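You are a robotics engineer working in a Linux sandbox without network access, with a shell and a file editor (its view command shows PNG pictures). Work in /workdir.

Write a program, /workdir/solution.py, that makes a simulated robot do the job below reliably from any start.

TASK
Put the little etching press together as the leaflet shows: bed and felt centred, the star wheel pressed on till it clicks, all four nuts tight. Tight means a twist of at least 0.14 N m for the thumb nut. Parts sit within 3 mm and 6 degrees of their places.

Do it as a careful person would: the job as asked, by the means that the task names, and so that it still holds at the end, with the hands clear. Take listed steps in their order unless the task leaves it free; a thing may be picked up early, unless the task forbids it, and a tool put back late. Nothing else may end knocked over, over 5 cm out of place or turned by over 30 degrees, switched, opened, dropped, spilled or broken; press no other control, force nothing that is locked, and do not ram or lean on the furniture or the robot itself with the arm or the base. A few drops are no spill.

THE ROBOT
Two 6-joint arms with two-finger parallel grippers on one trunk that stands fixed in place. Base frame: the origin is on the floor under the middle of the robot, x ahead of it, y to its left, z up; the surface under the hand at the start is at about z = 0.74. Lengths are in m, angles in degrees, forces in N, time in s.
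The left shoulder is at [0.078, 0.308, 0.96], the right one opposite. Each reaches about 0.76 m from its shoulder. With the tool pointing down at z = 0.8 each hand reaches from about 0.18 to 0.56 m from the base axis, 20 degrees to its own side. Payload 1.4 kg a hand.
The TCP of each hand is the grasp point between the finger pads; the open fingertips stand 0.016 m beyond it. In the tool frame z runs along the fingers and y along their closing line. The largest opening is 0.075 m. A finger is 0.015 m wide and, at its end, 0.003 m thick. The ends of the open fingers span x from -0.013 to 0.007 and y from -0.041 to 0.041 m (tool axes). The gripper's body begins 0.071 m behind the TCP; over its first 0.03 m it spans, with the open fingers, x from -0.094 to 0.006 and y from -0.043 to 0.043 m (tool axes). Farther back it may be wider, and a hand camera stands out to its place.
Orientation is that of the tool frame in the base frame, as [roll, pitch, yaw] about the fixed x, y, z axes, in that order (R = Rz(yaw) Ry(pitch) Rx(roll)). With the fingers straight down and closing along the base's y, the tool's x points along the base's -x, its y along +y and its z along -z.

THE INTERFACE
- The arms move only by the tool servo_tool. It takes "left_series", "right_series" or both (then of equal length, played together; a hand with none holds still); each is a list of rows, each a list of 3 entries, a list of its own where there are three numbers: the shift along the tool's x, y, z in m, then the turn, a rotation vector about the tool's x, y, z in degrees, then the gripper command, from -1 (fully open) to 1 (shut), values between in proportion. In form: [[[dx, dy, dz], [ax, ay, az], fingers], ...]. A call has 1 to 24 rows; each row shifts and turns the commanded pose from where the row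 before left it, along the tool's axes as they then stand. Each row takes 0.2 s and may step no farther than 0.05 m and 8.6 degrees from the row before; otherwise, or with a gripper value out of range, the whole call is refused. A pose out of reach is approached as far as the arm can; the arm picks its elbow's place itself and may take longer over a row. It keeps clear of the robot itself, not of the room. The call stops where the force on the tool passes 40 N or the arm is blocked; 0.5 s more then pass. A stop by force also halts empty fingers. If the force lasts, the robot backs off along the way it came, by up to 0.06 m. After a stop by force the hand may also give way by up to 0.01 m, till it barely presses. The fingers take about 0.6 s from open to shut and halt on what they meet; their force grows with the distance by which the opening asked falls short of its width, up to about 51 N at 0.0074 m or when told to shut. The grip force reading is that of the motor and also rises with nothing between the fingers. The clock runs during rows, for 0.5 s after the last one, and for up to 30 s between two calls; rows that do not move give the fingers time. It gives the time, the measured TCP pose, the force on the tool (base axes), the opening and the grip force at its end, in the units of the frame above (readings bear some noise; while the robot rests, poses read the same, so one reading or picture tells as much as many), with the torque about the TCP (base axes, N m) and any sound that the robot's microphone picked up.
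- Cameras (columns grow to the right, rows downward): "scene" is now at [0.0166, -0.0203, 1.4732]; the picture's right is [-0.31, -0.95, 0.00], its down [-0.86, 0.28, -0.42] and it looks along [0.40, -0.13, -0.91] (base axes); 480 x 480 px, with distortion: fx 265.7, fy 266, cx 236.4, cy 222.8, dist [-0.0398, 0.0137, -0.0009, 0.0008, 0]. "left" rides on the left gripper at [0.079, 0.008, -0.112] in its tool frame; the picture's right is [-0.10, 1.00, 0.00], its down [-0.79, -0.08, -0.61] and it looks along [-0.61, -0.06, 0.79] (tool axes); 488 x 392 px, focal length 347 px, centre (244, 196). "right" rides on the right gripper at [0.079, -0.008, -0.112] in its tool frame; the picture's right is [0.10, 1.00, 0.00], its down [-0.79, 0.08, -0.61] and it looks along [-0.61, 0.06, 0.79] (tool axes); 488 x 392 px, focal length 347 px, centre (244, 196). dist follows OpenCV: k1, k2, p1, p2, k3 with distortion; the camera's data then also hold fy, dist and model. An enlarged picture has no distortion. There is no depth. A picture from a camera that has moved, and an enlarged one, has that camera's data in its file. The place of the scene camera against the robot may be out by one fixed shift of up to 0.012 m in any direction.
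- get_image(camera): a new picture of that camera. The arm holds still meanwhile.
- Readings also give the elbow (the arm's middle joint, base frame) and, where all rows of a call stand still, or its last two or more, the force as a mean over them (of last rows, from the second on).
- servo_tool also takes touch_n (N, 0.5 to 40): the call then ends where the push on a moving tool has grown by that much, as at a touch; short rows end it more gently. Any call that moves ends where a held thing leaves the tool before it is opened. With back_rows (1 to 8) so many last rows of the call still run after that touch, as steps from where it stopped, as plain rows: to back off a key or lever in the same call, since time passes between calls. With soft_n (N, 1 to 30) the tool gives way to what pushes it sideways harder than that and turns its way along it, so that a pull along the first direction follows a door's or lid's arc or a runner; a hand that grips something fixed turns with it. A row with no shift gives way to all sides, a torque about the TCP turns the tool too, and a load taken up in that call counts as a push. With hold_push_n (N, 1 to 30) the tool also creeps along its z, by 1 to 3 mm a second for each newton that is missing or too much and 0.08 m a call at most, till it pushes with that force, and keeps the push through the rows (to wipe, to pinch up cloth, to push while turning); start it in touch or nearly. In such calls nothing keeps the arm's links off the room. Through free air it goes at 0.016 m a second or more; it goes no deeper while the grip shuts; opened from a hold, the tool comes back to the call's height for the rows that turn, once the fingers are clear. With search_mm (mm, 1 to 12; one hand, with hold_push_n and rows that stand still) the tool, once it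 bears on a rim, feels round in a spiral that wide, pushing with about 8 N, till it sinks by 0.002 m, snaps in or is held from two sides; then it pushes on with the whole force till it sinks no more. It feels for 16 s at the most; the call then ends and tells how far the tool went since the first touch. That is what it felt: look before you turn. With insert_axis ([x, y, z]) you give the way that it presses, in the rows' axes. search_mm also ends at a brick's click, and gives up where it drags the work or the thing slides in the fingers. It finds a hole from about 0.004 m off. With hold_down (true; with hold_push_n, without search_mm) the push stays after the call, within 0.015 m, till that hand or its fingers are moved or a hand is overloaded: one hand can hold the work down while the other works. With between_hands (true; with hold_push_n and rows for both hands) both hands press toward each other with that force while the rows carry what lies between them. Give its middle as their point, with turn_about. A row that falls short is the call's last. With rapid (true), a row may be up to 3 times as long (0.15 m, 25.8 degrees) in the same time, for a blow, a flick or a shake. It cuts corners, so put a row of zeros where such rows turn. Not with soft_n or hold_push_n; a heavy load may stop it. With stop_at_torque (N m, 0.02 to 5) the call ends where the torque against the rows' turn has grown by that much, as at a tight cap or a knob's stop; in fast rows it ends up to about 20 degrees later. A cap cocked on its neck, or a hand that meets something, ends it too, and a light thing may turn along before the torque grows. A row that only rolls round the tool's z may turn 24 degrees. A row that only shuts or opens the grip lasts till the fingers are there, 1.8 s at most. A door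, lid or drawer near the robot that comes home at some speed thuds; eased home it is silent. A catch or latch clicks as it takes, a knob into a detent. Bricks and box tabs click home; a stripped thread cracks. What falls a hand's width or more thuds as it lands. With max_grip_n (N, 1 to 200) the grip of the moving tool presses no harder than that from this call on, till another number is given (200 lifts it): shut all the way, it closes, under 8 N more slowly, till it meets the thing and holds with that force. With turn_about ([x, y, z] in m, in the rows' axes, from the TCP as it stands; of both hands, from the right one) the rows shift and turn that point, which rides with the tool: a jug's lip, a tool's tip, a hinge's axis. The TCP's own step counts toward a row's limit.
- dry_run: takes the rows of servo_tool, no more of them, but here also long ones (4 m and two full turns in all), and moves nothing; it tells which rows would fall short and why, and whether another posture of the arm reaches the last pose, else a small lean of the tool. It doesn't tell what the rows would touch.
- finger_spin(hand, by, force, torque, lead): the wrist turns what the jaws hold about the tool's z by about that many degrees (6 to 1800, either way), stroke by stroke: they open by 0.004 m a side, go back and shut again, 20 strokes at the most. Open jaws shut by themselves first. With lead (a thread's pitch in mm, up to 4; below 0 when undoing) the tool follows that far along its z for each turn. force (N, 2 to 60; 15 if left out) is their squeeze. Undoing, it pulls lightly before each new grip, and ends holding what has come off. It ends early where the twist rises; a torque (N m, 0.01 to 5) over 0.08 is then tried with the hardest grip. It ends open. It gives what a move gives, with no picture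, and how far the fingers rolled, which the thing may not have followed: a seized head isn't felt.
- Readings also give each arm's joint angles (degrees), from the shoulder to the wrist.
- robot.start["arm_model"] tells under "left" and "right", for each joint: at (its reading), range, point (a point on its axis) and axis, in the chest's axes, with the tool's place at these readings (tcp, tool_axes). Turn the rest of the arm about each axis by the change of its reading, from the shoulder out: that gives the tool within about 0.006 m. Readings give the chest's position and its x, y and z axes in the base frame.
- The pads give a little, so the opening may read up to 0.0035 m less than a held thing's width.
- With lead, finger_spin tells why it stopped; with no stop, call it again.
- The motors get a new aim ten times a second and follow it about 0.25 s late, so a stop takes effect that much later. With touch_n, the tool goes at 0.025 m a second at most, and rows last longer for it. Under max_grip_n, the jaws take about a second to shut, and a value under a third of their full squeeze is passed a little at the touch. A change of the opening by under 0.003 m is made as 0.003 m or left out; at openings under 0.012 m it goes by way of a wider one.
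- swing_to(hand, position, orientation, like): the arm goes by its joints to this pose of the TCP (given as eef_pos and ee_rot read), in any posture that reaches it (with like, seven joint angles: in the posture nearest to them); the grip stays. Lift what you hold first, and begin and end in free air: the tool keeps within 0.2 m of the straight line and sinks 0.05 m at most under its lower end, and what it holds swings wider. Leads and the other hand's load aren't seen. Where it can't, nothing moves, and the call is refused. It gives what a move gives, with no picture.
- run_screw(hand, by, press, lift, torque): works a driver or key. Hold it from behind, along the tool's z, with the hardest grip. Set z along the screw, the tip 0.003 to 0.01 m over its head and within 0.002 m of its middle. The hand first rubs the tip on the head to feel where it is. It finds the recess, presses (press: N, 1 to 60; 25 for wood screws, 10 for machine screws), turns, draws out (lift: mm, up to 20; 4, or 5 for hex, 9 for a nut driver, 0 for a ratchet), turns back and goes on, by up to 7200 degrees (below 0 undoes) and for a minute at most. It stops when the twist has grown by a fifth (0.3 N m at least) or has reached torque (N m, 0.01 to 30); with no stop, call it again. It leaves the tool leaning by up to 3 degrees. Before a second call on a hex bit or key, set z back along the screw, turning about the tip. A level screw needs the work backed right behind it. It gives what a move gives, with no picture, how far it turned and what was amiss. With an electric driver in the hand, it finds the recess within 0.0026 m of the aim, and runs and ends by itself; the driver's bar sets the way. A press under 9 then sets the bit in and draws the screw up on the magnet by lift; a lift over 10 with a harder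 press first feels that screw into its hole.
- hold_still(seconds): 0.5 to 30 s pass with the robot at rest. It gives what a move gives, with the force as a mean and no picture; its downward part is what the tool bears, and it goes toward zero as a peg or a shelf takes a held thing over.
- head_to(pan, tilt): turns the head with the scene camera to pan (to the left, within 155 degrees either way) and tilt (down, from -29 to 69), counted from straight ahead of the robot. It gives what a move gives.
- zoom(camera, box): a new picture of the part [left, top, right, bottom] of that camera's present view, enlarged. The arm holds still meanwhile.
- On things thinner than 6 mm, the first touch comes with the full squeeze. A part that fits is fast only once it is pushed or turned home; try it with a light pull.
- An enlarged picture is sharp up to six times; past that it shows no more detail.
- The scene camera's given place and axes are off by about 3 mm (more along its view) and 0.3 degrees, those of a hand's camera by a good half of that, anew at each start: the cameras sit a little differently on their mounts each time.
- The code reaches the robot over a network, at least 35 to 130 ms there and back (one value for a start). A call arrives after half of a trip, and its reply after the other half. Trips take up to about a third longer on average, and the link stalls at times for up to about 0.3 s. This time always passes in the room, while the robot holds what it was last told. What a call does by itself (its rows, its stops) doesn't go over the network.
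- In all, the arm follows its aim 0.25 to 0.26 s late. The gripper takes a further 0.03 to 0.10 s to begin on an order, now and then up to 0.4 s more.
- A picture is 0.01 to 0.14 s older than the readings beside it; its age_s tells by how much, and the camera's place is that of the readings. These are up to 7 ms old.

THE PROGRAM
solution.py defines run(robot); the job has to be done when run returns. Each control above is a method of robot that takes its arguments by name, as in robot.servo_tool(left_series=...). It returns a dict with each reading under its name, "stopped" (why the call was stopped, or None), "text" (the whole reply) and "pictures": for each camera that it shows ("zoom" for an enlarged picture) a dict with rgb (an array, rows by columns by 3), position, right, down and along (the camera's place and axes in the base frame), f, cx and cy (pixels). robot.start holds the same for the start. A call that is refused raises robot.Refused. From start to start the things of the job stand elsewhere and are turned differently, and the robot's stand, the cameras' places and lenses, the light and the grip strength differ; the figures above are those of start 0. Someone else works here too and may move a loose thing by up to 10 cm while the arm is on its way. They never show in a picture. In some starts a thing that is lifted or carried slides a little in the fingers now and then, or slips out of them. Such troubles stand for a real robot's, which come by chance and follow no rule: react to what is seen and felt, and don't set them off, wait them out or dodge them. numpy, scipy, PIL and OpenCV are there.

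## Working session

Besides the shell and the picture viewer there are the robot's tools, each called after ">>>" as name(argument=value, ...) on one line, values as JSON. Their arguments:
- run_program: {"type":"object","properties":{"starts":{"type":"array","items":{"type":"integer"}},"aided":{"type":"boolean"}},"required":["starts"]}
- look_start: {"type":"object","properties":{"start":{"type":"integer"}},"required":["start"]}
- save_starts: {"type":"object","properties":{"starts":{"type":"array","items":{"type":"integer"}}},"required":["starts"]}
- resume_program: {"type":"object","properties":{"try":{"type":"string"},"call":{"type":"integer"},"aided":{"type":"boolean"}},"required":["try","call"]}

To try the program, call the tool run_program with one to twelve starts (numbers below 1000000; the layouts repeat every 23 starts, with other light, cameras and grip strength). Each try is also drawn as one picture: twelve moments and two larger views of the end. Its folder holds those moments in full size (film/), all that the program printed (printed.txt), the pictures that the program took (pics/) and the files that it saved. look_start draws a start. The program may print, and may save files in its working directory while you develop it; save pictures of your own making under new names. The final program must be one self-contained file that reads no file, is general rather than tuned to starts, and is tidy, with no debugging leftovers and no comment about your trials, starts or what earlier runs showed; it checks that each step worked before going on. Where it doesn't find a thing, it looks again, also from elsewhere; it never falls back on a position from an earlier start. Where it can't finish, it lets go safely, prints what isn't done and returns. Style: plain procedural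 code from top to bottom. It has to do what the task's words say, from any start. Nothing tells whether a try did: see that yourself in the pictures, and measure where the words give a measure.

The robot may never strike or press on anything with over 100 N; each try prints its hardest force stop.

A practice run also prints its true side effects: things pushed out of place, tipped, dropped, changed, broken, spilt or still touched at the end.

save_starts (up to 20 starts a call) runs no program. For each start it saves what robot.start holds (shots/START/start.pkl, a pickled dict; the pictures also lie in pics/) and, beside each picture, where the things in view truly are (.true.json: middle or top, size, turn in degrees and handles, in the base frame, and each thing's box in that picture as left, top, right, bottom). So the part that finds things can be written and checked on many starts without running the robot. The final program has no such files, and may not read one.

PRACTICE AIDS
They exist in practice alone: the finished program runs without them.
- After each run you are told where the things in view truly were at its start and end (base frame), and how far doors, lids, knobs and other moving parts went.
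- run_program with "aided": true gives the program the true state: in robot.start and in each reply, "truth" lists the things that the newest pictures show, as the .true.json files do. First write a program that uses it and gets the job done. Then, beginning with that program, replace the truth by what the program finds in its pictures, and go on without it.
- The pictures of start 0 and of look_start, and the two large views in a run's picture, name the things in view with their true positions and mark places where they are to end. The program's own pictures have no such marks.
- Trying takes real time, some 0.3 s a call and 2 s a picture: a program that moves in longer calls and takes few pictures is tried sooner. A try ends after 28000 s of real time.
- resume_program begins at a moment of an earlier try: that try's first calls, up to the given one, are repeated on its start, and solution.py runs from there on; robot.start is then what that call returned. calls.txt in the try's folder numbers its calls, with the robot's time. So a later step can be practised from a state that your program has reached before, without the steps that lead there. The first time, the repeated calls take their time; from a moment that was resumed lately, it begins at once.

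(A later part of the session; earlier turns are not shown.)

```bash
cd /workdir; cat src/75*; cat src/65*
```

```text
# ---------------------------------------------------------------- taking and letting go

SQUEEZE = dict(felt=6, nut=25)


def lifted(T, height):
    return shift(height * Z) @ T


def use(arm):
    """Get the other arm out of the way."""
    if not other(arm).load:
        park(other(arm))


def hover_above(arm, tool, opening, least=20):
    """The lowest pose so far over a pose of the tool that it, and what it holds, keeps well clear of everything."""
    heights = np.arange(0, 186, 5)
    poses, things = lifted(tool, heights[:, None]), obstacles(arm)
    room = clearance(gripper_shape(round(opening)), poses, things, 12)
    if arm.load:
        room = np.minimum(room, clearance(arm.load.shape, poses @ arm.load.T, things, 12))
    margins = leeway(arm, poses)
    in_reach = np.minimum.accumulate(margins) > min(1, margins[0] - 1)
    return poses[np.where(in_reach, room + 10 * heights.clip(max=least), -np.inf).argmax()]


def opening_for(arm, tool, width):
    """How wide to open at a pose of the tool, so as to be about as far from the part as from what is next to it."""
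    openings = np.minimum(width + np.array([6, 8, 11, 14, 18]), WIDEST).round().astype(int)
    things, tools = obstacles(arm), np.array([tool] * len(openings))
    rooms = np.array([min(apart(gripper_shape(w), tool[None], shape, T, 9)[0] for shape, T in things) for w in openings])
    over_table = fingertips(tools, openings - 7)[..., 2].min(0) - TABLE
    rooms = np.where(over_table < over_table[0] - 0.5, np.minimum(rooms, over_table), rooms)
    return openings[np.argmax(rooms - openings / 50 - bump_cost(tools, openings - 10).clip(max=15) / 3)]


def note_bump(arm, opening):
    """Remember where the open fingertips were when a grasp failed."""
    world.bumps += list(fingertips(arm.tool, opening - 10).reshape(2, 2, 3).mean(0))


def come_down(arm, goal):
    """Bring the tool to a pose below it, feeling its way if that is far; False if it is held up."""
    height = spot(arm.tool)[2] - spot(goal)[2]
    if height > 10:
        steer(arm, lifted(goal, height), 1.5)
        if feel_toward(arm, goal, 8, 14):
            return False
    slide(arm, goal)
    return True


def back_off(part, pick):
    """Take the open fingers up from something that they have met on their way to a part."""
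    note_bump(pick.arm, pick.arm.opening)
    slide(pick.arm, hover_above(pick.arm, pick.arm.tool, pick.arm.opening))
    loosen(part, six((3, 1), (2, 5)))
    return False


def reach_for(part, pick):
    """Bring the open fingers round a part; False if it is not where it was expected."""
    arm, planned = pick.arm, where(part)

    def target():
        return (where(part) if part is world.base else nearest_twin(part.kind, where(part), planned)) @ pick.hold

    use(arm)
    opening = opening_for(arm, target(), pick.span)
    set_fingers(arm, opening)
    travel(arm, hover_above(arm, target(), opening))
    if part is not world.base:
        loosen(part, six((2, 1), (1, 2)))
    if not look(arm.camera, [part]):
        if not (go_to_see(arm, part) and look(arm.camera, [part])):
            part.found = part.seated
            search(zoom(arm.camera, np.zeros(2), arm.camera.size), [part], 0.66)
            world.phantoms.append(spot(planned))
            return False
        travel(arm, hover_above(arm, target(), opening))
    if not alike(part.kind, where(part), planned, 14, 12) or leeway(arm, target()) < 0:
        return False
    poses = shift(np.arange(8, spot(arm.tool)[2] - spot(target())[2] + 9, 2.)[:, None] * Z) @ target()
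    room = clearance(gripper_shape(round(pick.width - 4)), poses, [(part.shape, where(part))], 5)
    over = 8 + 2 * (np.flatnonzero(room < 4).max(initial=-1) + 1)
    run_up = plan_run_up(arm, target(), Z)
    if not come_down(arm, lifted(target(), over + 14)):
        return back_off(part, pick)
    arrive(arm, lifted(target(), over + 4), run_up)
    look(arm.camera, [part])
    for _ in range(3):
        if arrive(arm, lifted(target(), over - 2), run_up) < 1:
            break
    if feel_toward(arm, target(), 3):
        return back_off(part, pick)
    steer(arm, target(), 1.8, 1)
    pick.closing = (target() @ inverse(pick.hold) @ pick.square)[:3, 1]
    pick.middle = spot(target() @ inverse(pick.hold) @ pick.square, PINCH)
    return True


def grip(part, pick):
    """Take hold of a part; False if that did not work."""
    arm = pick.arm
    if not reach_for(part, pick):
        return False
    opening = arm.opening
    set_fingers(arm, 0, max_grip_n=SQUEEZE.get(part.kind, 200))
    if not -7 < arm.opening - pick.width < 3:
        note_bump(arm, opening)
        set_fingers(arm, opening)
        slide(arm, hover_above(arm, arm.tool, opening))
        loosen(part, six((5, 1), (3, 10)))
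        return False
    attach(part, arm)
    arm.load, arm.width, arm.gripped = part, pick.width, arm.opening
    if part is not world.base:
        middle = spot(inverse(arm.tool), pick.middle)
        part.T = shift(middle * [1, 0, 1]) @ turn(swing(arm.tool[:3, :3].T @ pick.closing, Y)) @ shift(-middle) @ part.T
    loosen(part, np.array([0.8, 1.2, 0.8, 2, 2, 2]))
    return True


def let_go(arm, onto, spare=8):
    """Open the fingers a little; the part stays on the base or (None) in the room."""
    relax(arm)
    part, arm.load = arm.load, None
    attach(part, onto)
    loosen(part, six(1.5, 2))
    set_fingers(arm, min(arm.width + spare, WIDEST))


def withdraw(arm):
    """Take a hand up until it is well clear; empty fingers first go back along themselves where that is freer."""
    steps = np.arange(3, 31, 3)[:, None]
    up, back = (room_along(arm, solve(arm, shift(steps * way) @ arm.tool), 3, False).min() for way in (Z, -arm.tool[:3, 2]))
    if back > up + 1 and not arm.load:
        slide(arm, arm.tool @ shift(-25 * Z), 8)
    slide(arm, hover_above(arm, arm.tool, arm.opening, 30), 6 if arm.load else 8)


def take(part, pick):
    """Grip a part, lift it and see how it sits in the fingers; False if that did not work."""
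    if not grip(part, pick):
        return False
    part.source = where(part)
    withdraw(pick.arm)
    unsettle(pick.arm)
    look(pick.arm.camera, [part])
    return True


def put_down(arm, T):
    """Set the load down on the table or a board, at about the pose T."""
    part = arm.load
    travel(arm, lifted(T, 25) @ inverse(part.T))
    look(arm.camera, [part])
    T = nearest_twin(part.kind, T, where(part))
    slide(arm, lifted(T, 8) @ inverse(part.T))
    feel_toward(arm, lifted(T, -4) @ inverse(part.T), 2)
    let_go(arm, None)
    withdraw(arm)
    rest = lying(part.kind, fallen(part, where(part)))[0]
    racked = part.kind in RACKED and spot(where(part))[2] > spot(rest)[2] + 5 and over_board(rest)
    restart(part, where(part) if racked else rest, six((4, 2 if racked else 0.5), (2, 6)))
    part.found = bool(look(arm.camera, [part]))


def shunned_by_base():
    """The room round the base, as shapes and poses, in which nothing is to be put down."""
    return [(make_shape([box(-135, 135, -125, 85, 0, 150)], 50), where(world.base))]


def set_aside(part, shunned, B, most=np.inf):
    """Try to move a loose part to a free place from which it can best be taken to the base at B.

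    False if there is no way to do so that costs less than most.
    """
    places = free_places(part, shunned)
    if not len(places):
        return False
    part.dead_ends.append(where(part))
    onward = onward_costs(part, places, B)
    best = Record(cost=most, pick=None)
    for pick in detour_picks(part, places, onward)[:16]:
        plan = place_plan(pick.arm, part, pick.square, pick.width, places, onward) if pick.cost < best.cost - 3 else None
        if plan and max(pick.cost, pick.own + plan.cost) < best.cost:
            best = Record(cost=max(pick.cost, pick.own + plan.cost), pick=pick)
    if best.pick and take(part, best.pick):
        put_away(best.pick.arm, places, onward)
    return bool(best.pick)


def put_away(arm, places, onward):
    """Put the load down at the best of the places, or else where it came from."""
    plan = place_plan(arm, arm.load, inverse(arm.load.T), arm.width, places, onward)
    put_down(arm, plan.T if plan else arm.load.source)


def stow(arm):
    """Put the load down where it can best be taken up again."""
    places = free_places(arm.load, shunned_by_base())
    if not len(places):
        return put_down(arm, arm.load.source)
    put_away(arm, places, onward_costs(arm.load, places, where(world.base)))


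def loose_parts():
    return [part for part in world.parts[1:] if part.found and part.on is None]


def take_costs(part, places):
    """The cost of reaching a part at each of the places, whatever lies around it."""
    index = np.arange(len(grasps(part.kind).costs))
    return np.min([lying_costs(arm, part.kind, places, index).min(1) for arm in world.arms], axis=0)


def descent(opening, tools):
    """The gripper's shape, and its poses on the way down to these."""
    return gripper_shape(round(opening)), np.concatenate([lifted(tools, height) for height in (0, 15, 35)])


def open_picks(part, B):
    """Ways to take a part, best straight to its seat, if no other loose ones lay around; each with the room that it needs."""
    T, found = where(part), []
    for arm in world.arms:
        for costs in (seat_costs(arm, part.kind, open_seats(part.kind)[0], B), NO_WAY + grasps(part.kind).costs):
            found += picks(arm, part, T, costs, 60, loose_parts())
    return [Record(cost=pick.cost, room=[descent(pick.span + 7, T @ pick.hold[None])]) for pick in found]


def hooks(part):
    """Ways to swing an end of a long, flat part nearer with the shut fingers behind it, each with the room that it needs."""
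    T, found = where(part), []
    level = inverse(T) @ shift(spot(T)) @ turn(Z, yaw_of(T))
    corners = apply(inverse(level), part.shape.corners)
    half, floor = corners.max(0), ground(spot(T)[None])[0] - spot(T)[2]
    finger_room = make_shape([box(-22, 22, -half[1] - 14, half[1] + 14, -half[2], half[2])], 20)
    for end, side, angle in itertools.product(SIGNS, SIGNS, (27, 36, 45)):
        pivot = shift(-0.55 * end * half[0] * X)
        path = level @ pivot @ turn(Z, -end * side * np.linspace(0, angle, angle // 2)) @ inverse(pivot)
        swings = path @ inverse(level)
        likely = T @ swings[-3:-2]
        nearer = spot(T)[0] - spot(likely[0])[0]
        if nearer <= 0:
            continue
        cost = min(onward_costs(part, likely, where(world.base))[0], 20 + take_costs(part, likely)[0]) + angle / 8 - nearer / 20
        room = [(part.shape, T @ swings[::-3]), (finger_room, T @ path[-1:] @ shift(end * (half[0] - 22) * X))]
        edge = corners[side * corners[:, 1] > half[1] - 1, 2].max()
        low = max(min(half[2] - 6.5, edge - 3), floor + 1.5)
        for arm, lean, roll in itertools.product(world.arms, range(10, 51, 10), (0, 90, -90)):
            tip = [end * (half[0] - 14), side * (half[1] + 2.5 + (edge - low) * np.tan(lean * RAD)), low]
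            tools = path @ shift(tip) @ pointing(90 * side, lean) @ shift([-3 if roll else -7, 0, -16]) @ turn(Z, roll)
            reach = reach_cost(arm, T @ tools, [25 * Z]).max()
            if reach < np.inf and clearance(gripper_shape(0), T @ tools[::2], obstacles(arm, loose_parts())).min() > 0.3:
                found.append(Record(arm=arm, tools=tools, swing=swings[-1], room=room + [descent(0, T @ tools[::4])],
                                    cost=cost + reach + lean / 20 + 4 * bool(roll)))
    return found


def draw_nearer(part, hook):
    """Swing a flat part that is out of reach toward the robot, unless it is not where it was expected."""
    arm, planned = hook.arm, where(part)
    use(arm)
    set_fingers(arm, 0, max_grip_n=15)
    travel(arm, lifted(planned @ hook.tools[0], 25))
    for height in (14, 8):
        loosen(part, six((2, 1), (1, 2)))
        part.found = bool(look(arm.camera, [part]))
        if not part.found or not alike(part.kind, where(part), planned, 14, 12):
            return
        T = nearest_twin(part.kind, where(part), planned)
        steer(arm, lifted(T @ hook.tools[0], height))
    feel_toward(arm, T @ hook.tools[0], 3)
    follow(arm, T @ hook.tools[1:], touch_n=14)
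    withdraw(arm)
    restart(part, T @ hook.swing, six(10, 10))
    part.found = False


def lying_in(room):
    """The loose parts that lie in a room, which is given as shapes with their poses."""
    return [part for part in loose_parts() if any(apart(shape, poses, part.shape, where(part), 5).min() < 3 for shape, poses in room)]


def work_free(part, shunned, B, waiting):
    """Set a part aside, or draw it nearer, or do so to one that hinders this and is not waiting; False if nothing works."""
    far = part.kind in RAISED and take_costs(part, where(part)[None])[0] > 4
    if set_aside(part, shunned, B, 55 if far else NO_WAY):
        return True
    plans, tried = hooks(part) if far else open_picks(part, B), list(waiting)
    for plan in plans:
        plan.hinderers = [neighbour for neighbour in lying_in(plan.room) if neighbour is not part]
        plan.cost += sum(30 if neighbour in waiting else 10 for neighbour in plan.hinderers)
    plans.sort(key=lambda plan: plan.cost)
    for plan in itertools.takewhile(lambda plan: plan.hinderers, plans):
        for neighbour in plan.hinderers:
            if neighbour not in tried and len(waiting) < 2:
                tried.append(neighbour)
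                if work_free(neighbour, shunned + [(shape, T) for shape, poses in plan.room for T in poses], B, waiting + [part]):
                    return True
    free = [plan for plan in plans if far and not plan.hinderers]
    if not free and set_aside(part, shunned, B):
        return True
    if far and plans:
        draw_nearer(part, (free or plans)[0])
    return far and bool(plans)


def get_at(parts, shunned, B):
    """Do the next thing toward setting one of some parts aside; if there is none, have them looked for anew."""
    if not any(work_free(part, shunned, B, []) for part in parts):
        world.bumps = []
        world.phantoms += [spot(where(part)) for part in parts if part.doubtful]
        for part in parts:
            part.found = False
        raise Trouble(f'no way to take the {parts[0].kind}')


# ---------------------------------------------------------------- getting to know the place

# A hand's camera sees best this far above its axis, clear of the fingers.
ABOVE_FINGERS = 13


def parts_of(kind):
    return [part for part in world.parts if part.kind == kind]


def list_parts():
    for kind in LOOKS:
        for _ in SEATS.get(kind, [None]):
            world.parts.append(add_body(np.eye(4), six(1, 1), kind=kind, shape=SHAPES[kind], found=False,
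                                        sought=False, doubtful=False, dead_ends=[], seated=False, number=None,
                                        twists=[], drags=[], tight=False))
    world.base = world.parts[0]


def overview():
    """A sharp view from the head of all that the arms can reach."""
    return panorama(np.array(list(itertools.product(range(230, 811, 29), range(-640, 621, 30), (740, 860))), float))


def survey():
    """Find the table, the parts and whatever else stands about."""
    world.fixtures, world.red = [], np.zeros((2, 2))
    for part in world.parts:
        part.found = False
    for arm in world.arms:
        park(arm)
    view = world.overview = overview()
    map_table(view)
    search(view, world.parts[:3])
    if not world.base.found:
        raise Trouble('the base is not to be found')
    map_clutter(view, 'white grey black', 25000)
    search(view, world.parts)
    map_clutter(view, 'blue red brown brass grey white black', 5000)
    note_red_mark(view)
    world.racks = [(part.shape, where(part)) for part in world.parts if part.found and part.kind in RACKED]


def note_red_mark(view):
    """Count the red and all visible pixels at the two places where the base's mark may be."""
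    T, C = where(world.base), where(view.camera)
    for count, side in zip(world.red, (-1, 1)):
        points = apply(T, np.array([[x, side * 51, z] for x in range(-24, 25, 3) for z in (5, 6.5, 8)]))
        facing = side * T[:3, 1] @ unit(spot(C) - points[0])
        uv = pixels(view, apply(inverse(C), points)).astype(int)
        seen = in_sight(points, spot(C), screens(world.base, view)) & ((uv >= 0) & (uv < view.size)).all(1)
        count += max(facing - 0.1, 0) * np.array([tinted(view, 'red brown')[uv[seen, 1], uv[seen, 0]].sum(), seen.sum()])


def settle_red_side():
    """Turn the base's frame so that its red mark is on the side of -y; say whether that is certain."""
    votes = 3 * world.red[:, 0] - world.red[:, 1]
    if votes[1] > votes[0]:
        world.base.T, world.red = world.base.T @ turn(Z, 180), world.red[::-1].copy()
    return abs(votes[0] - votes[1]) > 8


def heading_to(arm, point):
    way = point - SHOULDER * [1, arm.side, 1]
    return np.arctan2(way[..., 1], way[..., 0]) / RAD


def vantage(arm, point, distance, aside=0.0, pitch=0.0, room=25):
    """A free pose of the tool whose camera looks at a point, as near as can be to the distance and turn asked."""
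    changes = np.array(list(itertools.product((0, 30, 60, 100, 150), range(-60, 61, 15), range(-50, 51, 10))), float)
    changes = changes[np.argsort(norm(changes * [0.4, 0.6, 1]))]
    tools = pointing(heading_to(arm, point) + aside + changes[:, 1], pitch + changes[:, 2])
    cameras = tools @ arm.camera.T @ turn(X, ABOVE_FINGERS)
    tools = shift(point - (distance + changes[:, :1]) * cameras[:, :3, 2] - spot(cameras)) @ tools
    tools = tools[leeway(arm, tools) > 6][:150]
    free = np.flatnonzero(room_along(arm, solve(arm, tools), room + 1) > room) if len(tools) else []
    if not len(free):
        raise Trouble(f'no place for the {arm.name} hand to look from')
    return tools[free[0]]


def go_to_see(arm, part):
    """Take a hand to where its camera sees most of a part, or of both ends of the bed or the felt; False if it cannot."""
    ends = np.abs(part.shape.probes[:, 0]) > part.shape.high[0] - 1
    points, views = apply(where(part), part.shape.probes[ends | (part.kind not in LAYERS)]), []
    things = [(shape, T, 0.5) for shape, T in obstacles(arm, [part])]
    for aside, pitch in itertools.product((0, -45, 45), (-20, 5, 30)):
        try:
            tool = vantage(arm, points.mean(0), 200 + part.shape.radius, aside, pitch)
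        except Trouble:
            continue
        C = tool @ arm.camera.T
        uv = pixels(arm.camera, apply(inverse(C), points))
        seen = in_sight(points, spot(C), things + [(gripper_shape(round(arm.opening), False), tool, 0)])
        seen &= ((uv > 8) & (uv < arm.camera.size - 8)).all(1)
        views.append((seen.mean() - norm(spot(tool) - points.mean(0)) / 2000, tool))
    if views:
        travel(arm, max(views, key=lambda view: view[0])[1])
    return bool(views)


def calibrate(arm):
    """Learn an arm's errors by looking at the base and at the parts around it from several sides."""
    good = 0
    for distance, aside, pitch in ((330, 0, 0), (260, 45, 15), (260, -45, -10), (300, 20, 25), (300, -20, 10)):
        travel(arm, vantage(arm, spot(where(world.base), 60 * Z), distance, aside, pitch, 30 if good else 60))
        view = world.view = zoom(arm.camera, np.zeros(2), arm.camera.size)
        if sight(world.base, view):
            good += 1
            note_red_mark(view)
            for part in world.parts[1:]:
                if part.found and try_fit(part, view).amount > 60:
                    sight(part, view, 0.62)
        if good == 3:
            return
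    raise Trouble(f'the {arm.name} hand does not see the base')


def missing():
    return [part for part in world.parts if not part.found]


def surroundings(poses):
    """A sharp view from the head of what lies around some poses."""
    around = np.array(list(itertools.product(range(-156, 157, 26), range(-156, 157, 26), (TABLE, TABLE + 120))), float)
    return panorama(np.concatenate([around + spot(T) * [1, 1, 0] for T in poses]))


def seek_base(view):
    """See whether the press has been pushed to another place nearby; if so, take that."""
    found = follow_base(view) or follow_base(view, 40, range(-30, 31, 6))
    if found:
        follow_base(view)
    return found


def review(view):
    """Check that the loose parts in a view are where they are thought to be, and search it for the lost ones."""
    if view.camera is world.scene:
        seek_base(view)
    for part in world.parts[bool(mounted()):]:
        if part.found and part.on is None:
            whole = edge_samples(part.shape, where(part), view, where(view.camera), []).weights.sum()
            if whole > 30 and not sight(part, view) and part.last.amount > 0.6 * whole and in_view(part, view):
                part.found = False
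    search_seats(view)
    for least, in_front in ((0.72, False), (0.72, True), (0.58, False), (0.64, True)):
        search(view, world.parts, least, in_front)


def search_seats(view):
    """Look whether a lost part that is due next has fallen onto its place on the press, or part of the way there."""
    due = [kind for kind in SEATS if open_seats(kind)][:1]
    for part in [part for part in missing() if part.kind in due and world.base.found]:
        spins = turn(Z, np.arange(0, 90, 15) if part.kind == 'wheel' else [0])
        heights = shift(np.arange(0, ENTRY[part.kind] + 3, 6)[:, None] * way_out(part.kind))
        poses = np.concatenate([where(world.base) @ heights @ SEATS[part.kind][number] @ spin
                                for number in open_seats(part.kind) for spin in spins])
        things, best = screens(part, view), (0.6, None)
        for T in poses:
            taken = any(twin.found and alike(part.kind, where(twin), T, 9, 180) for twin in parts_of(part.kind))
            found = NOTHING if taken else fit(part.shape, T, np.diag(six(2, 3) ** 2), view, things, 1)
            if found.amount > 25 and found.score > best[0]:
                best = max(best, (credit(part, found.T, view, found.score, 0.7), found.T), key=lambda pair: pair[0])
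        if best[1] is not None:
            restart(part, best[1], six(2, 3))
            part.found, part.sought = sight(part, view), False


def in_view(part, view):
    uv = pixels(view, apply(inverse(where(view.camera)) @ where(part), part.shape.corners))
    return ((uv > 0) & (uv < view.size)).all() and view.rgb[uv[:, 1].astype(int), uv[:, 0].astype(int)].max(1).all()


def find_missing():
    """Look for newly lost parts: from the head where they last were, then everywhere, then with the hands."""
    def lost():
        return [part for part in missing() if not part.sought]

    if not lost():
        return
    for arm in world.arms:
        park(arm)
    poses = [where(part) for part in lost() if where(part)[2, 3] > 0]
    if poses:
        review(surroundings(poses))
    if lost():
        review(overview())
    places = [spot(T) for T in poses + [where(board) for board in world.boards]]
    places += [spot(where(world.base), x * X) for x in (60, -60)]
    for aside, place in itertools.product((0, 50, -50), places):
        for arm in sorted(world.arms, key=lambda arm: -arm.side * place[1]):
            if lost() and not arm.load:
                try:
                    travel(arm, vantage(arm, np.r_[place[:2], TABLE], 300, aside, -10, 40))
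                except Trouble:
                    continue
                review(zoom(arm.camera, np.zeros(2), arm.camera.size))
                park(arm)
    for part in missing():
        part.sought = True


def get_ready():
    """Find everything, and learn the errors of both arms."""
    survey()
    for arm in world.arms:
        use(arm)
        calibrate(arm)
    settle_red_side()
    map_table(world.overview)
```

```bash
cd /workdir; awk -F'[][ ]' '$2>=425 && $2<=720' runs/047_start46/printed.txt | cut -c1-220 | head -170
```

```text
[425 t872]    see right drive True 0.71 n353 s0.9 [ 0.3  0.1 -1.  -0.  -0.6 -0. ] 
[426 t874]    slide right miss [ 1.1  0.2  2.  -0.2 -0.5 -0.3] F [ 3.1  0.3 -1.6]
[427 t876] arrive [-0.   1.9  1.7  0.2 -0.1  0. ] 
[428 t876]    see right drive True 0.71 n362 s2.0 [-0.5  0.4 -0.2  0.   0.4 -0. ] 
[429 t878] arrive [ 0.2 -0.7 -0.6 -0.2  0.1 -0.1] 
[430 t880]    slide right miss [ 2.1 -0.9  1.4 -0.2 -0.5 -0.2] F [-1.7  0.8 -0.2]
[431 t881]    slide right miss [ 0.5 -0.6  1.3 -0.2 -0.1 -0.1] F [ 0.6 -0.1 -1. ]
[432 t882] grip drive right True cost 17.4 open 29.5 hold [   0.  -11.   12. -122.  122.   11.] lean 11 
[433 t884]    slide right miss [ 0.6  0.5  2.2 -0.  -0.2  0.1] F [ 0.6  0.7 -6. ]
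[434 t884]    see right drive True 0.71 n336 s2.5 [ 3.3  0.2 -0.7 -0.  -0.7 -0.4] 
[437 t892] follow_base () [351. -76. 744.  -0.   0.  -1.]
[437 t892]    see right base True 0.71 n521 s1.7 [-0.2 -0.6  1.2  0.1 -0.2  0.1] 
[437 t892]    see right cheek True 0.81 n359 s2.7 [-0.3  0.2 -0.4 -0.2 -0.   0.1] 
[437 t892]    see right cheek True 0.68 n102 s2.2 [-0.1  0.7 -0.8 -0.  -0.1 -0. ] 
[437 t892]    see right drive True 0.69 n302 s1.2 [ 0.1 -0.  -0.2 -0.2  0.  -0. ] 
[437 t892] measure True drive miss [  7.1   1.6 -97.9  -0.    0.   -0.1] in hand [ -11.    0.   13.  123. -122.  -10.] 
[438 t895] arrive [ 3.7  0.3  4.6  0.1 -1.4 -0.2] 
[439 t895]    see right base True 0.72 n731 s2.8 [ 0.3  0.8  1.7  0.3 -0.3  0.1] 
[439 t895]    see right cheek True 0.80 n402 s4.3 [-0.5 -0.4 -0.1 -0.4  0.1  0. ] 
[439 t895]    see right cheek True 0.74 n83 s2.2 [-0.2  0.7 -0.9  0.  -0.   0. ] 
[439 t895]    see right drive True 0.72 n305 s0.5 [ 0.1  0.1 -0.2 -0.  -0.  -0. ] 
[440 t895] follow_base () [353. -76. 744.  -0.   0.  -0.]
[440 t895]    see scene base True 0.72 n463 s3.6 [-3.6  1.1  9.4  0.3 -0.2  0. ] 
[440 t895]    see scene cheek True 0.76 n59 s1.8 [-1.6 -0.1  1.5 -0.1  0.  -0.1] 
[440 t895]    see scene cheek True 0.78 n49 s0.9 [-0.2 -0.1 -0.5 -0.1 -0.   0. ] 
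[440 t895]    see scene drive False 0.00 n0  
[441 t895] follow_base () [350. -75. 744.  -0.   0.  -1.]
[441 t895]    see right base True 0.71 n725 s2.1 [-0.1 -0.2  1.   0.2 -0.   0.1] 
[441 t895]    see right cheek True 0.80 n341 s1.8 [-0.1  0.3 -0.6 -0.1  0.1 -0. ] 
[441 t895]    see right cheek True 0.74 n82 s2.2 [-0.   0.8 -1.3  0.  -0.   0. ] 
[441 t895]    see right drive True 0.73 n304 s0.4 [ 0.1  0.  -0.1  0.  -0.  -0. ] 
[441 t895] measure True drive miss [  4.1   1.6 -91.3   6.1   0.   -0.4] in hand [ -11.    0.   13.  123. -122.  -11.] 
[442 t900] arrive [0.3 0.9 0.3 0.1 0.3 0.1] 
[443 t900]    see right base True 0.71 n676 s1.8 [-0.8 -0.4  0.8  0.1  0.   0.1] 
[443 t900]    see right cheek True 0.82 n408 s3.9 [-0.5 -0.3 -0.3 -0.3  0.2  0. ] 
[443 t900]    see right cheek True 0.71 n95 s1.6 [ 0.1  0.7 -1.  -0.  -0.1 -0. ] 
[443 t900]    see right drive True 0.73 n305 s0.3 [ 0.1  0.  -0.1 -0.  -0.  -0. ] 
[444 t900]    see scene base True 0.71 n470 s2.9 [ 0.8 -0.4  3.7 -0.1  0.1  0.1] 
[444 t900]    see scene cheek True 0.85 n37 s0.5 [ 2.8 -0.6 -5.4  0.  -0.   0. ] 
[444 t900]    see scene cheek True 0.74 n29 s0.4 [ 2.6 -0.2 -5.  -0.   0.   0. ] 
[444 t900]    see scene drive False 0.00 n0  
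[444 t900] measure True drive miss [  0.3   1.4 -91.1   6.1   0.    0.2] in hand [ -11.    0.   14.  123. -122.  -11.] 
[444 t900] line_up miss [  0.3   1.4 -91.1   6.1   0.    0.2] cpu5
[445 t907] creep None [-1.6  1.7 -0.6  0.6  0.2  0.3] F [ 2.6  3.7 -2.9] 
[446 t907]    see right base True 0.70 n575 s3.0 [ 2.  -1.4  1.6  0.1 -0.2 -0.3] 
[446 t907]    see right cheek True 0.82 n482 s2.0 [-0.3 -0.1 -0.1 -0.1  0.1  0.1] 
[446 t907]    see right cheek True 0.76 n89 s1.0 [ 0.2  0.4 -0.5  0.  -0.  -0.1] 
[446 t907]    see right drive True 0.69 n286 s0.6 [-0.1 -0.2 -0.  -0.2  0.   0. ] 
[447 t907]    see scene base True 0.74 n455 s4.0 [-3.1  1.3  9.8  0.2 -0.1  0.2] 
[447 t907]    see scene cheek True 0.76 n45 s1.1 [ 0.6 -0.3 -2.  -0.1  0.  -0.1] 
[447 t907]    see scene cheek False 0.77 n21 s0.4 [ 2.9 -0.1 -5.6 -0.   0.  -0. ] 
[447 t907]    see scene drive False 0.00 n0  
[447 t907] measure True drive miss [  0.2  -0.2 -69.6   0.7   0.   -0. ] in hand [ -11.    0.   14.  123. -122.  -11.] 
[447 t907] enter True side 1 miss [  0.2  -0.2 -69.6   0.7   0.   -0. ] cpu6
[448 t910]    slide right miss [-1.   0.9 -2.9 -0.3  0.2 -0.1] F [ 0.4  1.  -1.1]
[449 t910]    see right base True 0.71 n508 s2.1 [ 0.2 -0.4  1.1 -0.1  0.1 -0. ] 
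[449 t910]    see right cheek True 0.81 n606 s2.2 [-0.4 -0.  -0.  -0.   0.1 -0.1] 
[449 t910]    see right cheek True 0.82 n57 s1.3 [-0.   0.1 -0.1 -0.  -0.1 -0.1] 
[449 t910]    see right drive True 0.69 n161 s3.5 [-0.2 -0.8  1.1 -1.3  0.  -1. ] 
[450 t910]    see scene base True 0.74 n428 s0.8 [-2.3  0.3  4.9 -0.   0.   0. ] 
[450 t910]    see scene cheek False 0.71 n16 s0.4 [-1.   0.3  1.7 -0.  -0.  -0. ] 
[450 t910]    see scene cheek False 0.75 n13 s0.3 [-1.7  0.1  3.4  0.  -0.   0. ] 
[450 t910]    see scene drive False 0.00 n0  
[450 t910] measure True drive miss [ -0.2   0.1 -32.6   0.9   0.    0.6] in hand [ -11.    0.   14.  122. -121.  -12.] 
[450 t910] lower True drop 30.0 miss [ -0.2   0.1 -32.6   0.9   0.    0.6] cpu6
[453 t915]    slide right miss [-2.7 -2.  -1.1 -0.1  0.8 -0.5] F [ 1.  -0.2 -1.7]
[454 t917]    slide right miss [1.5 1.9 0.4 0.2 0.  0.1] F [ 0.2  0.6 -2.8]
[455 t917]    see right base True 0.69 n343 s1.5 [-1.1 -0.5  0.2 -0.1  0.1  0.1] 
[455 t917]    see right cheek True 0.79 n481 s2.7 [ 0.1 -0.1 -0.5 -0.2  0.1 -0.2] 
[455 t917]    see right cheek True 0.83 n346 s3.8 [-0.5  0.8 -0.7 -0.2  0.   0. ] 
[455 t917]    see right drive True 0.79 n105 s1.3 [-0.  -1.8  0.6 -1.4  0.  -0.5] 
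[456 t917] follow_base () [353. -75. 744.  -0.   0.  -0.]
[456 t917]    see scene base True 0.75 n469 s3.6 [-4.7  0.7 10.   0.4 -0.2 -0.1] 
[456 t917]    see scene cheek True 0.78 n54 s1.7 [-0.  -0.5 -1.4 -0.1  0.  -0. ] 
[456 t917]    see scene cheek True 0.84 n51 s0.9 [-1.5  0.3  2.2 -0.  -0.  -0. ] 
[456 t917]    see scene drive False 0.00 n0  
[456 t917] measure True drive miss [0.3 0.6 0.3 1.4 0.  0.5] in hand  
[456 t917] release 0 [('drive', array([-0. ,  0.6, -0. , -0. ,  0. ,  0. ]))] 
[456 t917] checkpoint drive
[461 t932]    see right wheel False 0.38 n253 s5.0 [-9.5 -2.4  1.   3.  -1.9 -0.2] 
[462 t937] go_to_see True right wheel 
[463 t937]    see right wheel False 0.24 n500 s6.8 [-4.2 15.8  2.2  0.   1.8 -1.8] 
[464 t937] grip wheel right False cost 11.6 open 44.3 hold [ -6.  -5.  29. -46. 122.  15.] lean 24 cpu3
[464 t937] checkpoint wheel
[467 t945] seek_base False [353. -75. 744.  -0.   0.  -0.] 
[467 t945]    see scene bed True 0.85 n311 s1.6 [ 2.1 -1.2 -2.1 -0.2  0.1 -0.2] 
[467 t945]    see scene felt True 0.69 n258 s3.9 [-36.5  24.8  57.3  -0.7   3.6  -0.5] 
[467 t945]    see scene top True 0.78 n91 s1.3 [ 0.4 -1.  -1.8 -0.  -0.   0.2] 
[467 t945]    see scene nut True 0.81 n61 s1.7 [ 2.2 -1.5 -0.5  0.  -0.3  0. ] 
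[479 t945] seek_base False [353. -75. 744.  -0.   0.  -0.] 
[479 t945]    see scene bed True 0.85 n311 s1.3 [ 2.4 -1.4 -2.6 -0.2  0.  -0.1] 
[479 t945]    see scene bridge True 0.86 n158 s1.2 [-0.8 -0.3  2.3 -0.2  0.2 -0.1] 
[479 t945]    see scene bridge True 0.84 n171 s1.5 [-0.5 -0.5  1.6  0.2 -0.3  0.4] 
[479 t945]    see scene felt True 0.70 n258 s3.2 [-35.7  32.2  56.7  -0.    0.1  -0.1] 
[479 t945]    see scene top True 0.79 n140 s1.1 [ 3.2 -3.5 -6.9 -0.  -0.2  0.1] 
[479 t945]    see scene block True 0.82 n134 s1.5 [ 3.9  2.5 -8.2  0.5 -0.4 -0.4] 
[479 t945]    see scene block True 0.81 n136 s1.2 [  4.9   1.8 -13.1  -0.1   0.4   0.3] 
[479 t945]    see scene nut True 0.82 n81 s0.9 [-2.4 -2.5  6.2  0.2  0.1  0.3] 
[479 t945]    see scene nut True 0.82 n78 s0.7 [-0.6 -0.8  1.7  0.1  0.   0.3] 
[479 t945]    see scene nut True 0.82 n60 s0.6 [ 0.2 -0.   0.3  0.1 -0.1 -0. ] 
[479 t945]    see scene nut True 0.83 n67 s0.6 [-1.9 -1.1  2.7  0.1 -0.3  0.2] 
[481 t983]    see right bed True 0.81 n346 s2.6 [-3.  -1.1 -5.9 -0.5  0.5 -0.2] 
[481 t983] register wheel q0.59 [ 600. -348.  786.   81. -111.  -33.] 
[482 t992] set_aside False wheel [ 600. -348.  786.   81. -111.  -33.] 
[482 t992] set_aside False wheel [ 600. -348.  786.   81. -111.  -33.] 
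[482 t992] TROUBLE no way to take the wheel ['advance', 'advance', 'fetch', 'get_at']
[482 t992] checkpoint trouble?
[484 t992] seek_base False [353. -75. 744.  -0.   0.  -0.] 
[484 t992]    see scene bed True 0.83 n318 s4.0 [-12.1  10.2  20.    3.3  -6.9   2.3] 
[484 t992]    see scene felt True 0.70 n256 s3.2 [-35.3  32.2  55.9   0.1   0.    0. ] 
[484 t992]    see scene top True 0.80 n111 s1.3 [ 4.  -4.4 -8.6 -0.  -0.1  0.2] 
[484 t992]    see scene nut True 0.82 n60 s0.5 [-0.5  1.   1.6  0.2  0.1 -0.1] 
[496 t992] seek_base False [353. -75. 744.  -0.   0.  -0.] 
[496 t992]    see scene bed True 0.83 n317 s1.3 [-13.9  10.1  18.9  -0.1  -0.2  -0.1] 
[496 t992]    see scene bridge True 0.86 n159 s0.8 [-0.9 -0.2  2.1 -0.2  0.1 -0.1] 
[496 t992]    see scene bridge True 0.86 n171 s1.3 [-0.6 -0.5  1.5  0.2 -0.2  0.3] 
[496 t992]    see scene felt True 0.70 n257 s3.2 [-35.   32.3  55.7  -0.    0.   -0. ] 
[496 t992]    see scene top True 0.79 n139 s1.3 [  5.   -5.2 -10.   -0.   -0.3   0.2] 
[496 t992]    see scene block True 0.82 n134 s1.7 [ 3.9  2.6 -8.1  0.7 -0.4 -0.5] 
[496 t992]    see scene block True 0.80 n137 s1.0 [  4.3   1.7 -11.4  -0.2   0.3   0.2] 
[496 t992]    see scene nut True 0.83 n81 s0.7 [-2.8 -2.8  7.5  0.2  0.   0.3] 
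[496 t992]    see scene nut True 0.83 n78 s0.6 [-0.5 -0.6  1.5  0.1 -0.1  0.3] 
[496 t992]    see scene nut True 0.83 n60 s0.4 [-0.1  0.3  0.5  0.1 -0.1 -0. ] 
[496 t992]    see scene nut True 0.84 n66 s0.6 [ 0.4  0.3 -1.   0.2 -0.2  0.2] 
[498 t1031]    see right bed True 0.64 n326 s2.3 [-1.6 -1.1  1.9  0.3 -0.1 -0. ] 
[498 t1031]    see right felt False 0.84 n18 s3.9 [-4.   2.3  2.9 -0.1  0.2  0.2] 
[498 t1031] register wheel q0.58 [ 595. -341.  749.    0.   -0.    5.] 
[503 t1048]    see right wheel False 0.36 n297 s4.5 [ 0.2  8.5 -3.6 -1.6  1.3  2.7] 
[505 t1057] go_to_see True right wheel 
[506 t1057]    see right wheel False 0.42 n415 s3.3 [ 7.6  0.5 -0.6  1.6  1.6 -1.2] 
[507 t1057] grip wheel right False cost 21.5 open 28.5 hold [ -9.   9.  36.  47. 113. -27.] lean 20 
[507 t1057] checkpoint wheel
[510 t1062] seek_base False [353. -75. 744.  -0.   0.  -0.] 
[510 t1062]    see scene bed True 0.83 n317 s1.4 [-14.2  10.7  19.3  -0.1  -0.   -0. ] 
[510 t1062]    see scene felt True 0.68 n257 s3.2 [-35.2  32.5  55.8  -0.   -0.1   0. ] 
[510 t1062]    see scene top True 0.79 n138 s1.3 [  5.6  -5.7 -11.2  -0.   -0.3   0.2] 
[510 t1062]    see scene nut True 0.82 n61 s0.3 [-0.7  1.3  1.9  0.1 -0.1  0. ] 
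[510 t1062]    see scene wheel False 0.65 n22 s1.5 [ 0.1  1.2  2.1  3.5 -1.8  0.6] 
[522 t1062] seek_base False [353. -75. 744.  -0.   0.  -0.] 
[522 t1062]    see scene bed True 0.82 n317 s1.3 [-13.9  10.3  18.8  -0.1  -0.   -0. ] 
[522 t1062]    see scene bridge True 0.86 n159 s0.6 [-1.1 -0.3  2.2 -0.2  0.1 -0.1] 
[522 t1062]    see scene bridge True 0.86 n171 s1.2 [-0.4 -0.4  1.1  0.2 -0.2  0.2] 
[522 t1062]    see scene felt True 0.70 n257 s3.2 [-35.   32.3  55.6   0.    0.    0.1] 
[522 t1062]    see scene top True 0.80 n113 s0.9 [ 3.1 -3.3 -6.6 -0.  -0.1  0.1] 
[522 t1062]    see scene block True 0.82 n133 s1.6 [  4.8   3.2 -10.    0.7  -0.3  -0.4] 
[522 t1062]    see scene block True 0.81 n137 s0.9 [  4.1   1.6 -10.8  -0.2   0.3   0.2] 
[522 t1062]    see scene nut True 0.82 n82 s0.6 [-2.9 -2.8  7.7  0.1  0.1  0.3] 
[522 t1062]    see scene nut True 0.83 n78 s0.5 [-0.7 -0.7  1.9  0.1 -0.1  0.2] 
[522 t1062]    see scene nut True 0.84 n60 s0.3 [-0.2  0.2  0.5  0.1 -0.  -0. ] 
[522 t1062]    see scene nut True 0.83 n66 s0.6 [ 0.5  0.4 -1.2  0.2 -0.3  0.2] 
[524 t1095]    see right bed True 0.70 n317 s1.2 [-0.7  1.1  1.2  0.1 -0.   0.2] 
[524 t1095]    see right felt True 0.81 n53 s4.6 [-5.   3.4  4.7 -0.1  0.2  0.1] 
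[529 t1116]    see left bed True 0.78 n95 s4.7 [ 4.2 11.4 -8.3 -1.9  7.  -0.3] 
[529 t1116]    see left felt True 0.85 n85 s3.8 [10.7  3.8 -9.5  0.  -1.3  0.6] 
[529 t1116]    see left top True 0.79 n91 s3.4 [ 4.1 -3.6 -4.  -0.  -0.   0.4] 
[529 t1116]    see left nut True 0.71 n30 s1.0 [ 0.6 -0.4 -0.7 -0.  -0.1  0.1] 
[534 t1132]    see right bed True 0.79 n107 s2.6 [ 2.1 -3.2 -4.3  0.2 -0.1 -0.5] 
[534 t1132]    see right felt True 0.66 n172 s2.4 [ 1.2 -0.4 -3.  -0.1 -0.9  0.1] 
[534 t1132]    see right top True 0.84 n87 s2.9 [ 1.5 -1.3 -7.3  0.   0.8 -0.2] 
[534 t1132]    see right nut True 0.86 n44 s1.1 [ 0.6 -1.2 -0.7 -0.  -0.   0.1] 
[538 t1148]    see left bed False 0.00 n0  
[538 t1148]    see left bridge True 0.81 n81 s1.6 [-5.3  0.5 -3.2 -1.5  0.2 -1.6] 
[538 t1148]    see left bridge True 0.86 n140 s1.5 [-3.1 -0.5 -3.   0.2 -1.8 -0.6] 
[538 t1148]    see left nut True 0.82 n62 s2.8 [-3.  -0.6 -1.8 -0.1  0.4  0.1] 
[543 t1169]    see right bridge True 0.84 n151 s3.5 [ 3.8 -1.1  0.1  0.4 -0.   1. ] 
[543 t1169]    see right bridge True 0.83 n82 s1.8 [-0.  -0.2 -1.6 -0.1  0.3  0.5] 
[543 t1169]    see right block True 0.78 n107 s1.9 [ 0.4  3.7 -4.7  0.  -0.  -0. ] 
[543 t1169]    see right block True 0.84 n34 s0.9 [ 0.2  0.1 -0.8  0.  -0.   0. ] 
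[543 t1169]    see right nut True 0.76 n52 s0.6 [-0.2  1.7 -1.4  0.1 -0.   0. ] 
[543 t1169]    see right nut True 0.82 n69 s0.4 [ 0.2 -0.4  0.6  0.   0.  -0. ] 
```

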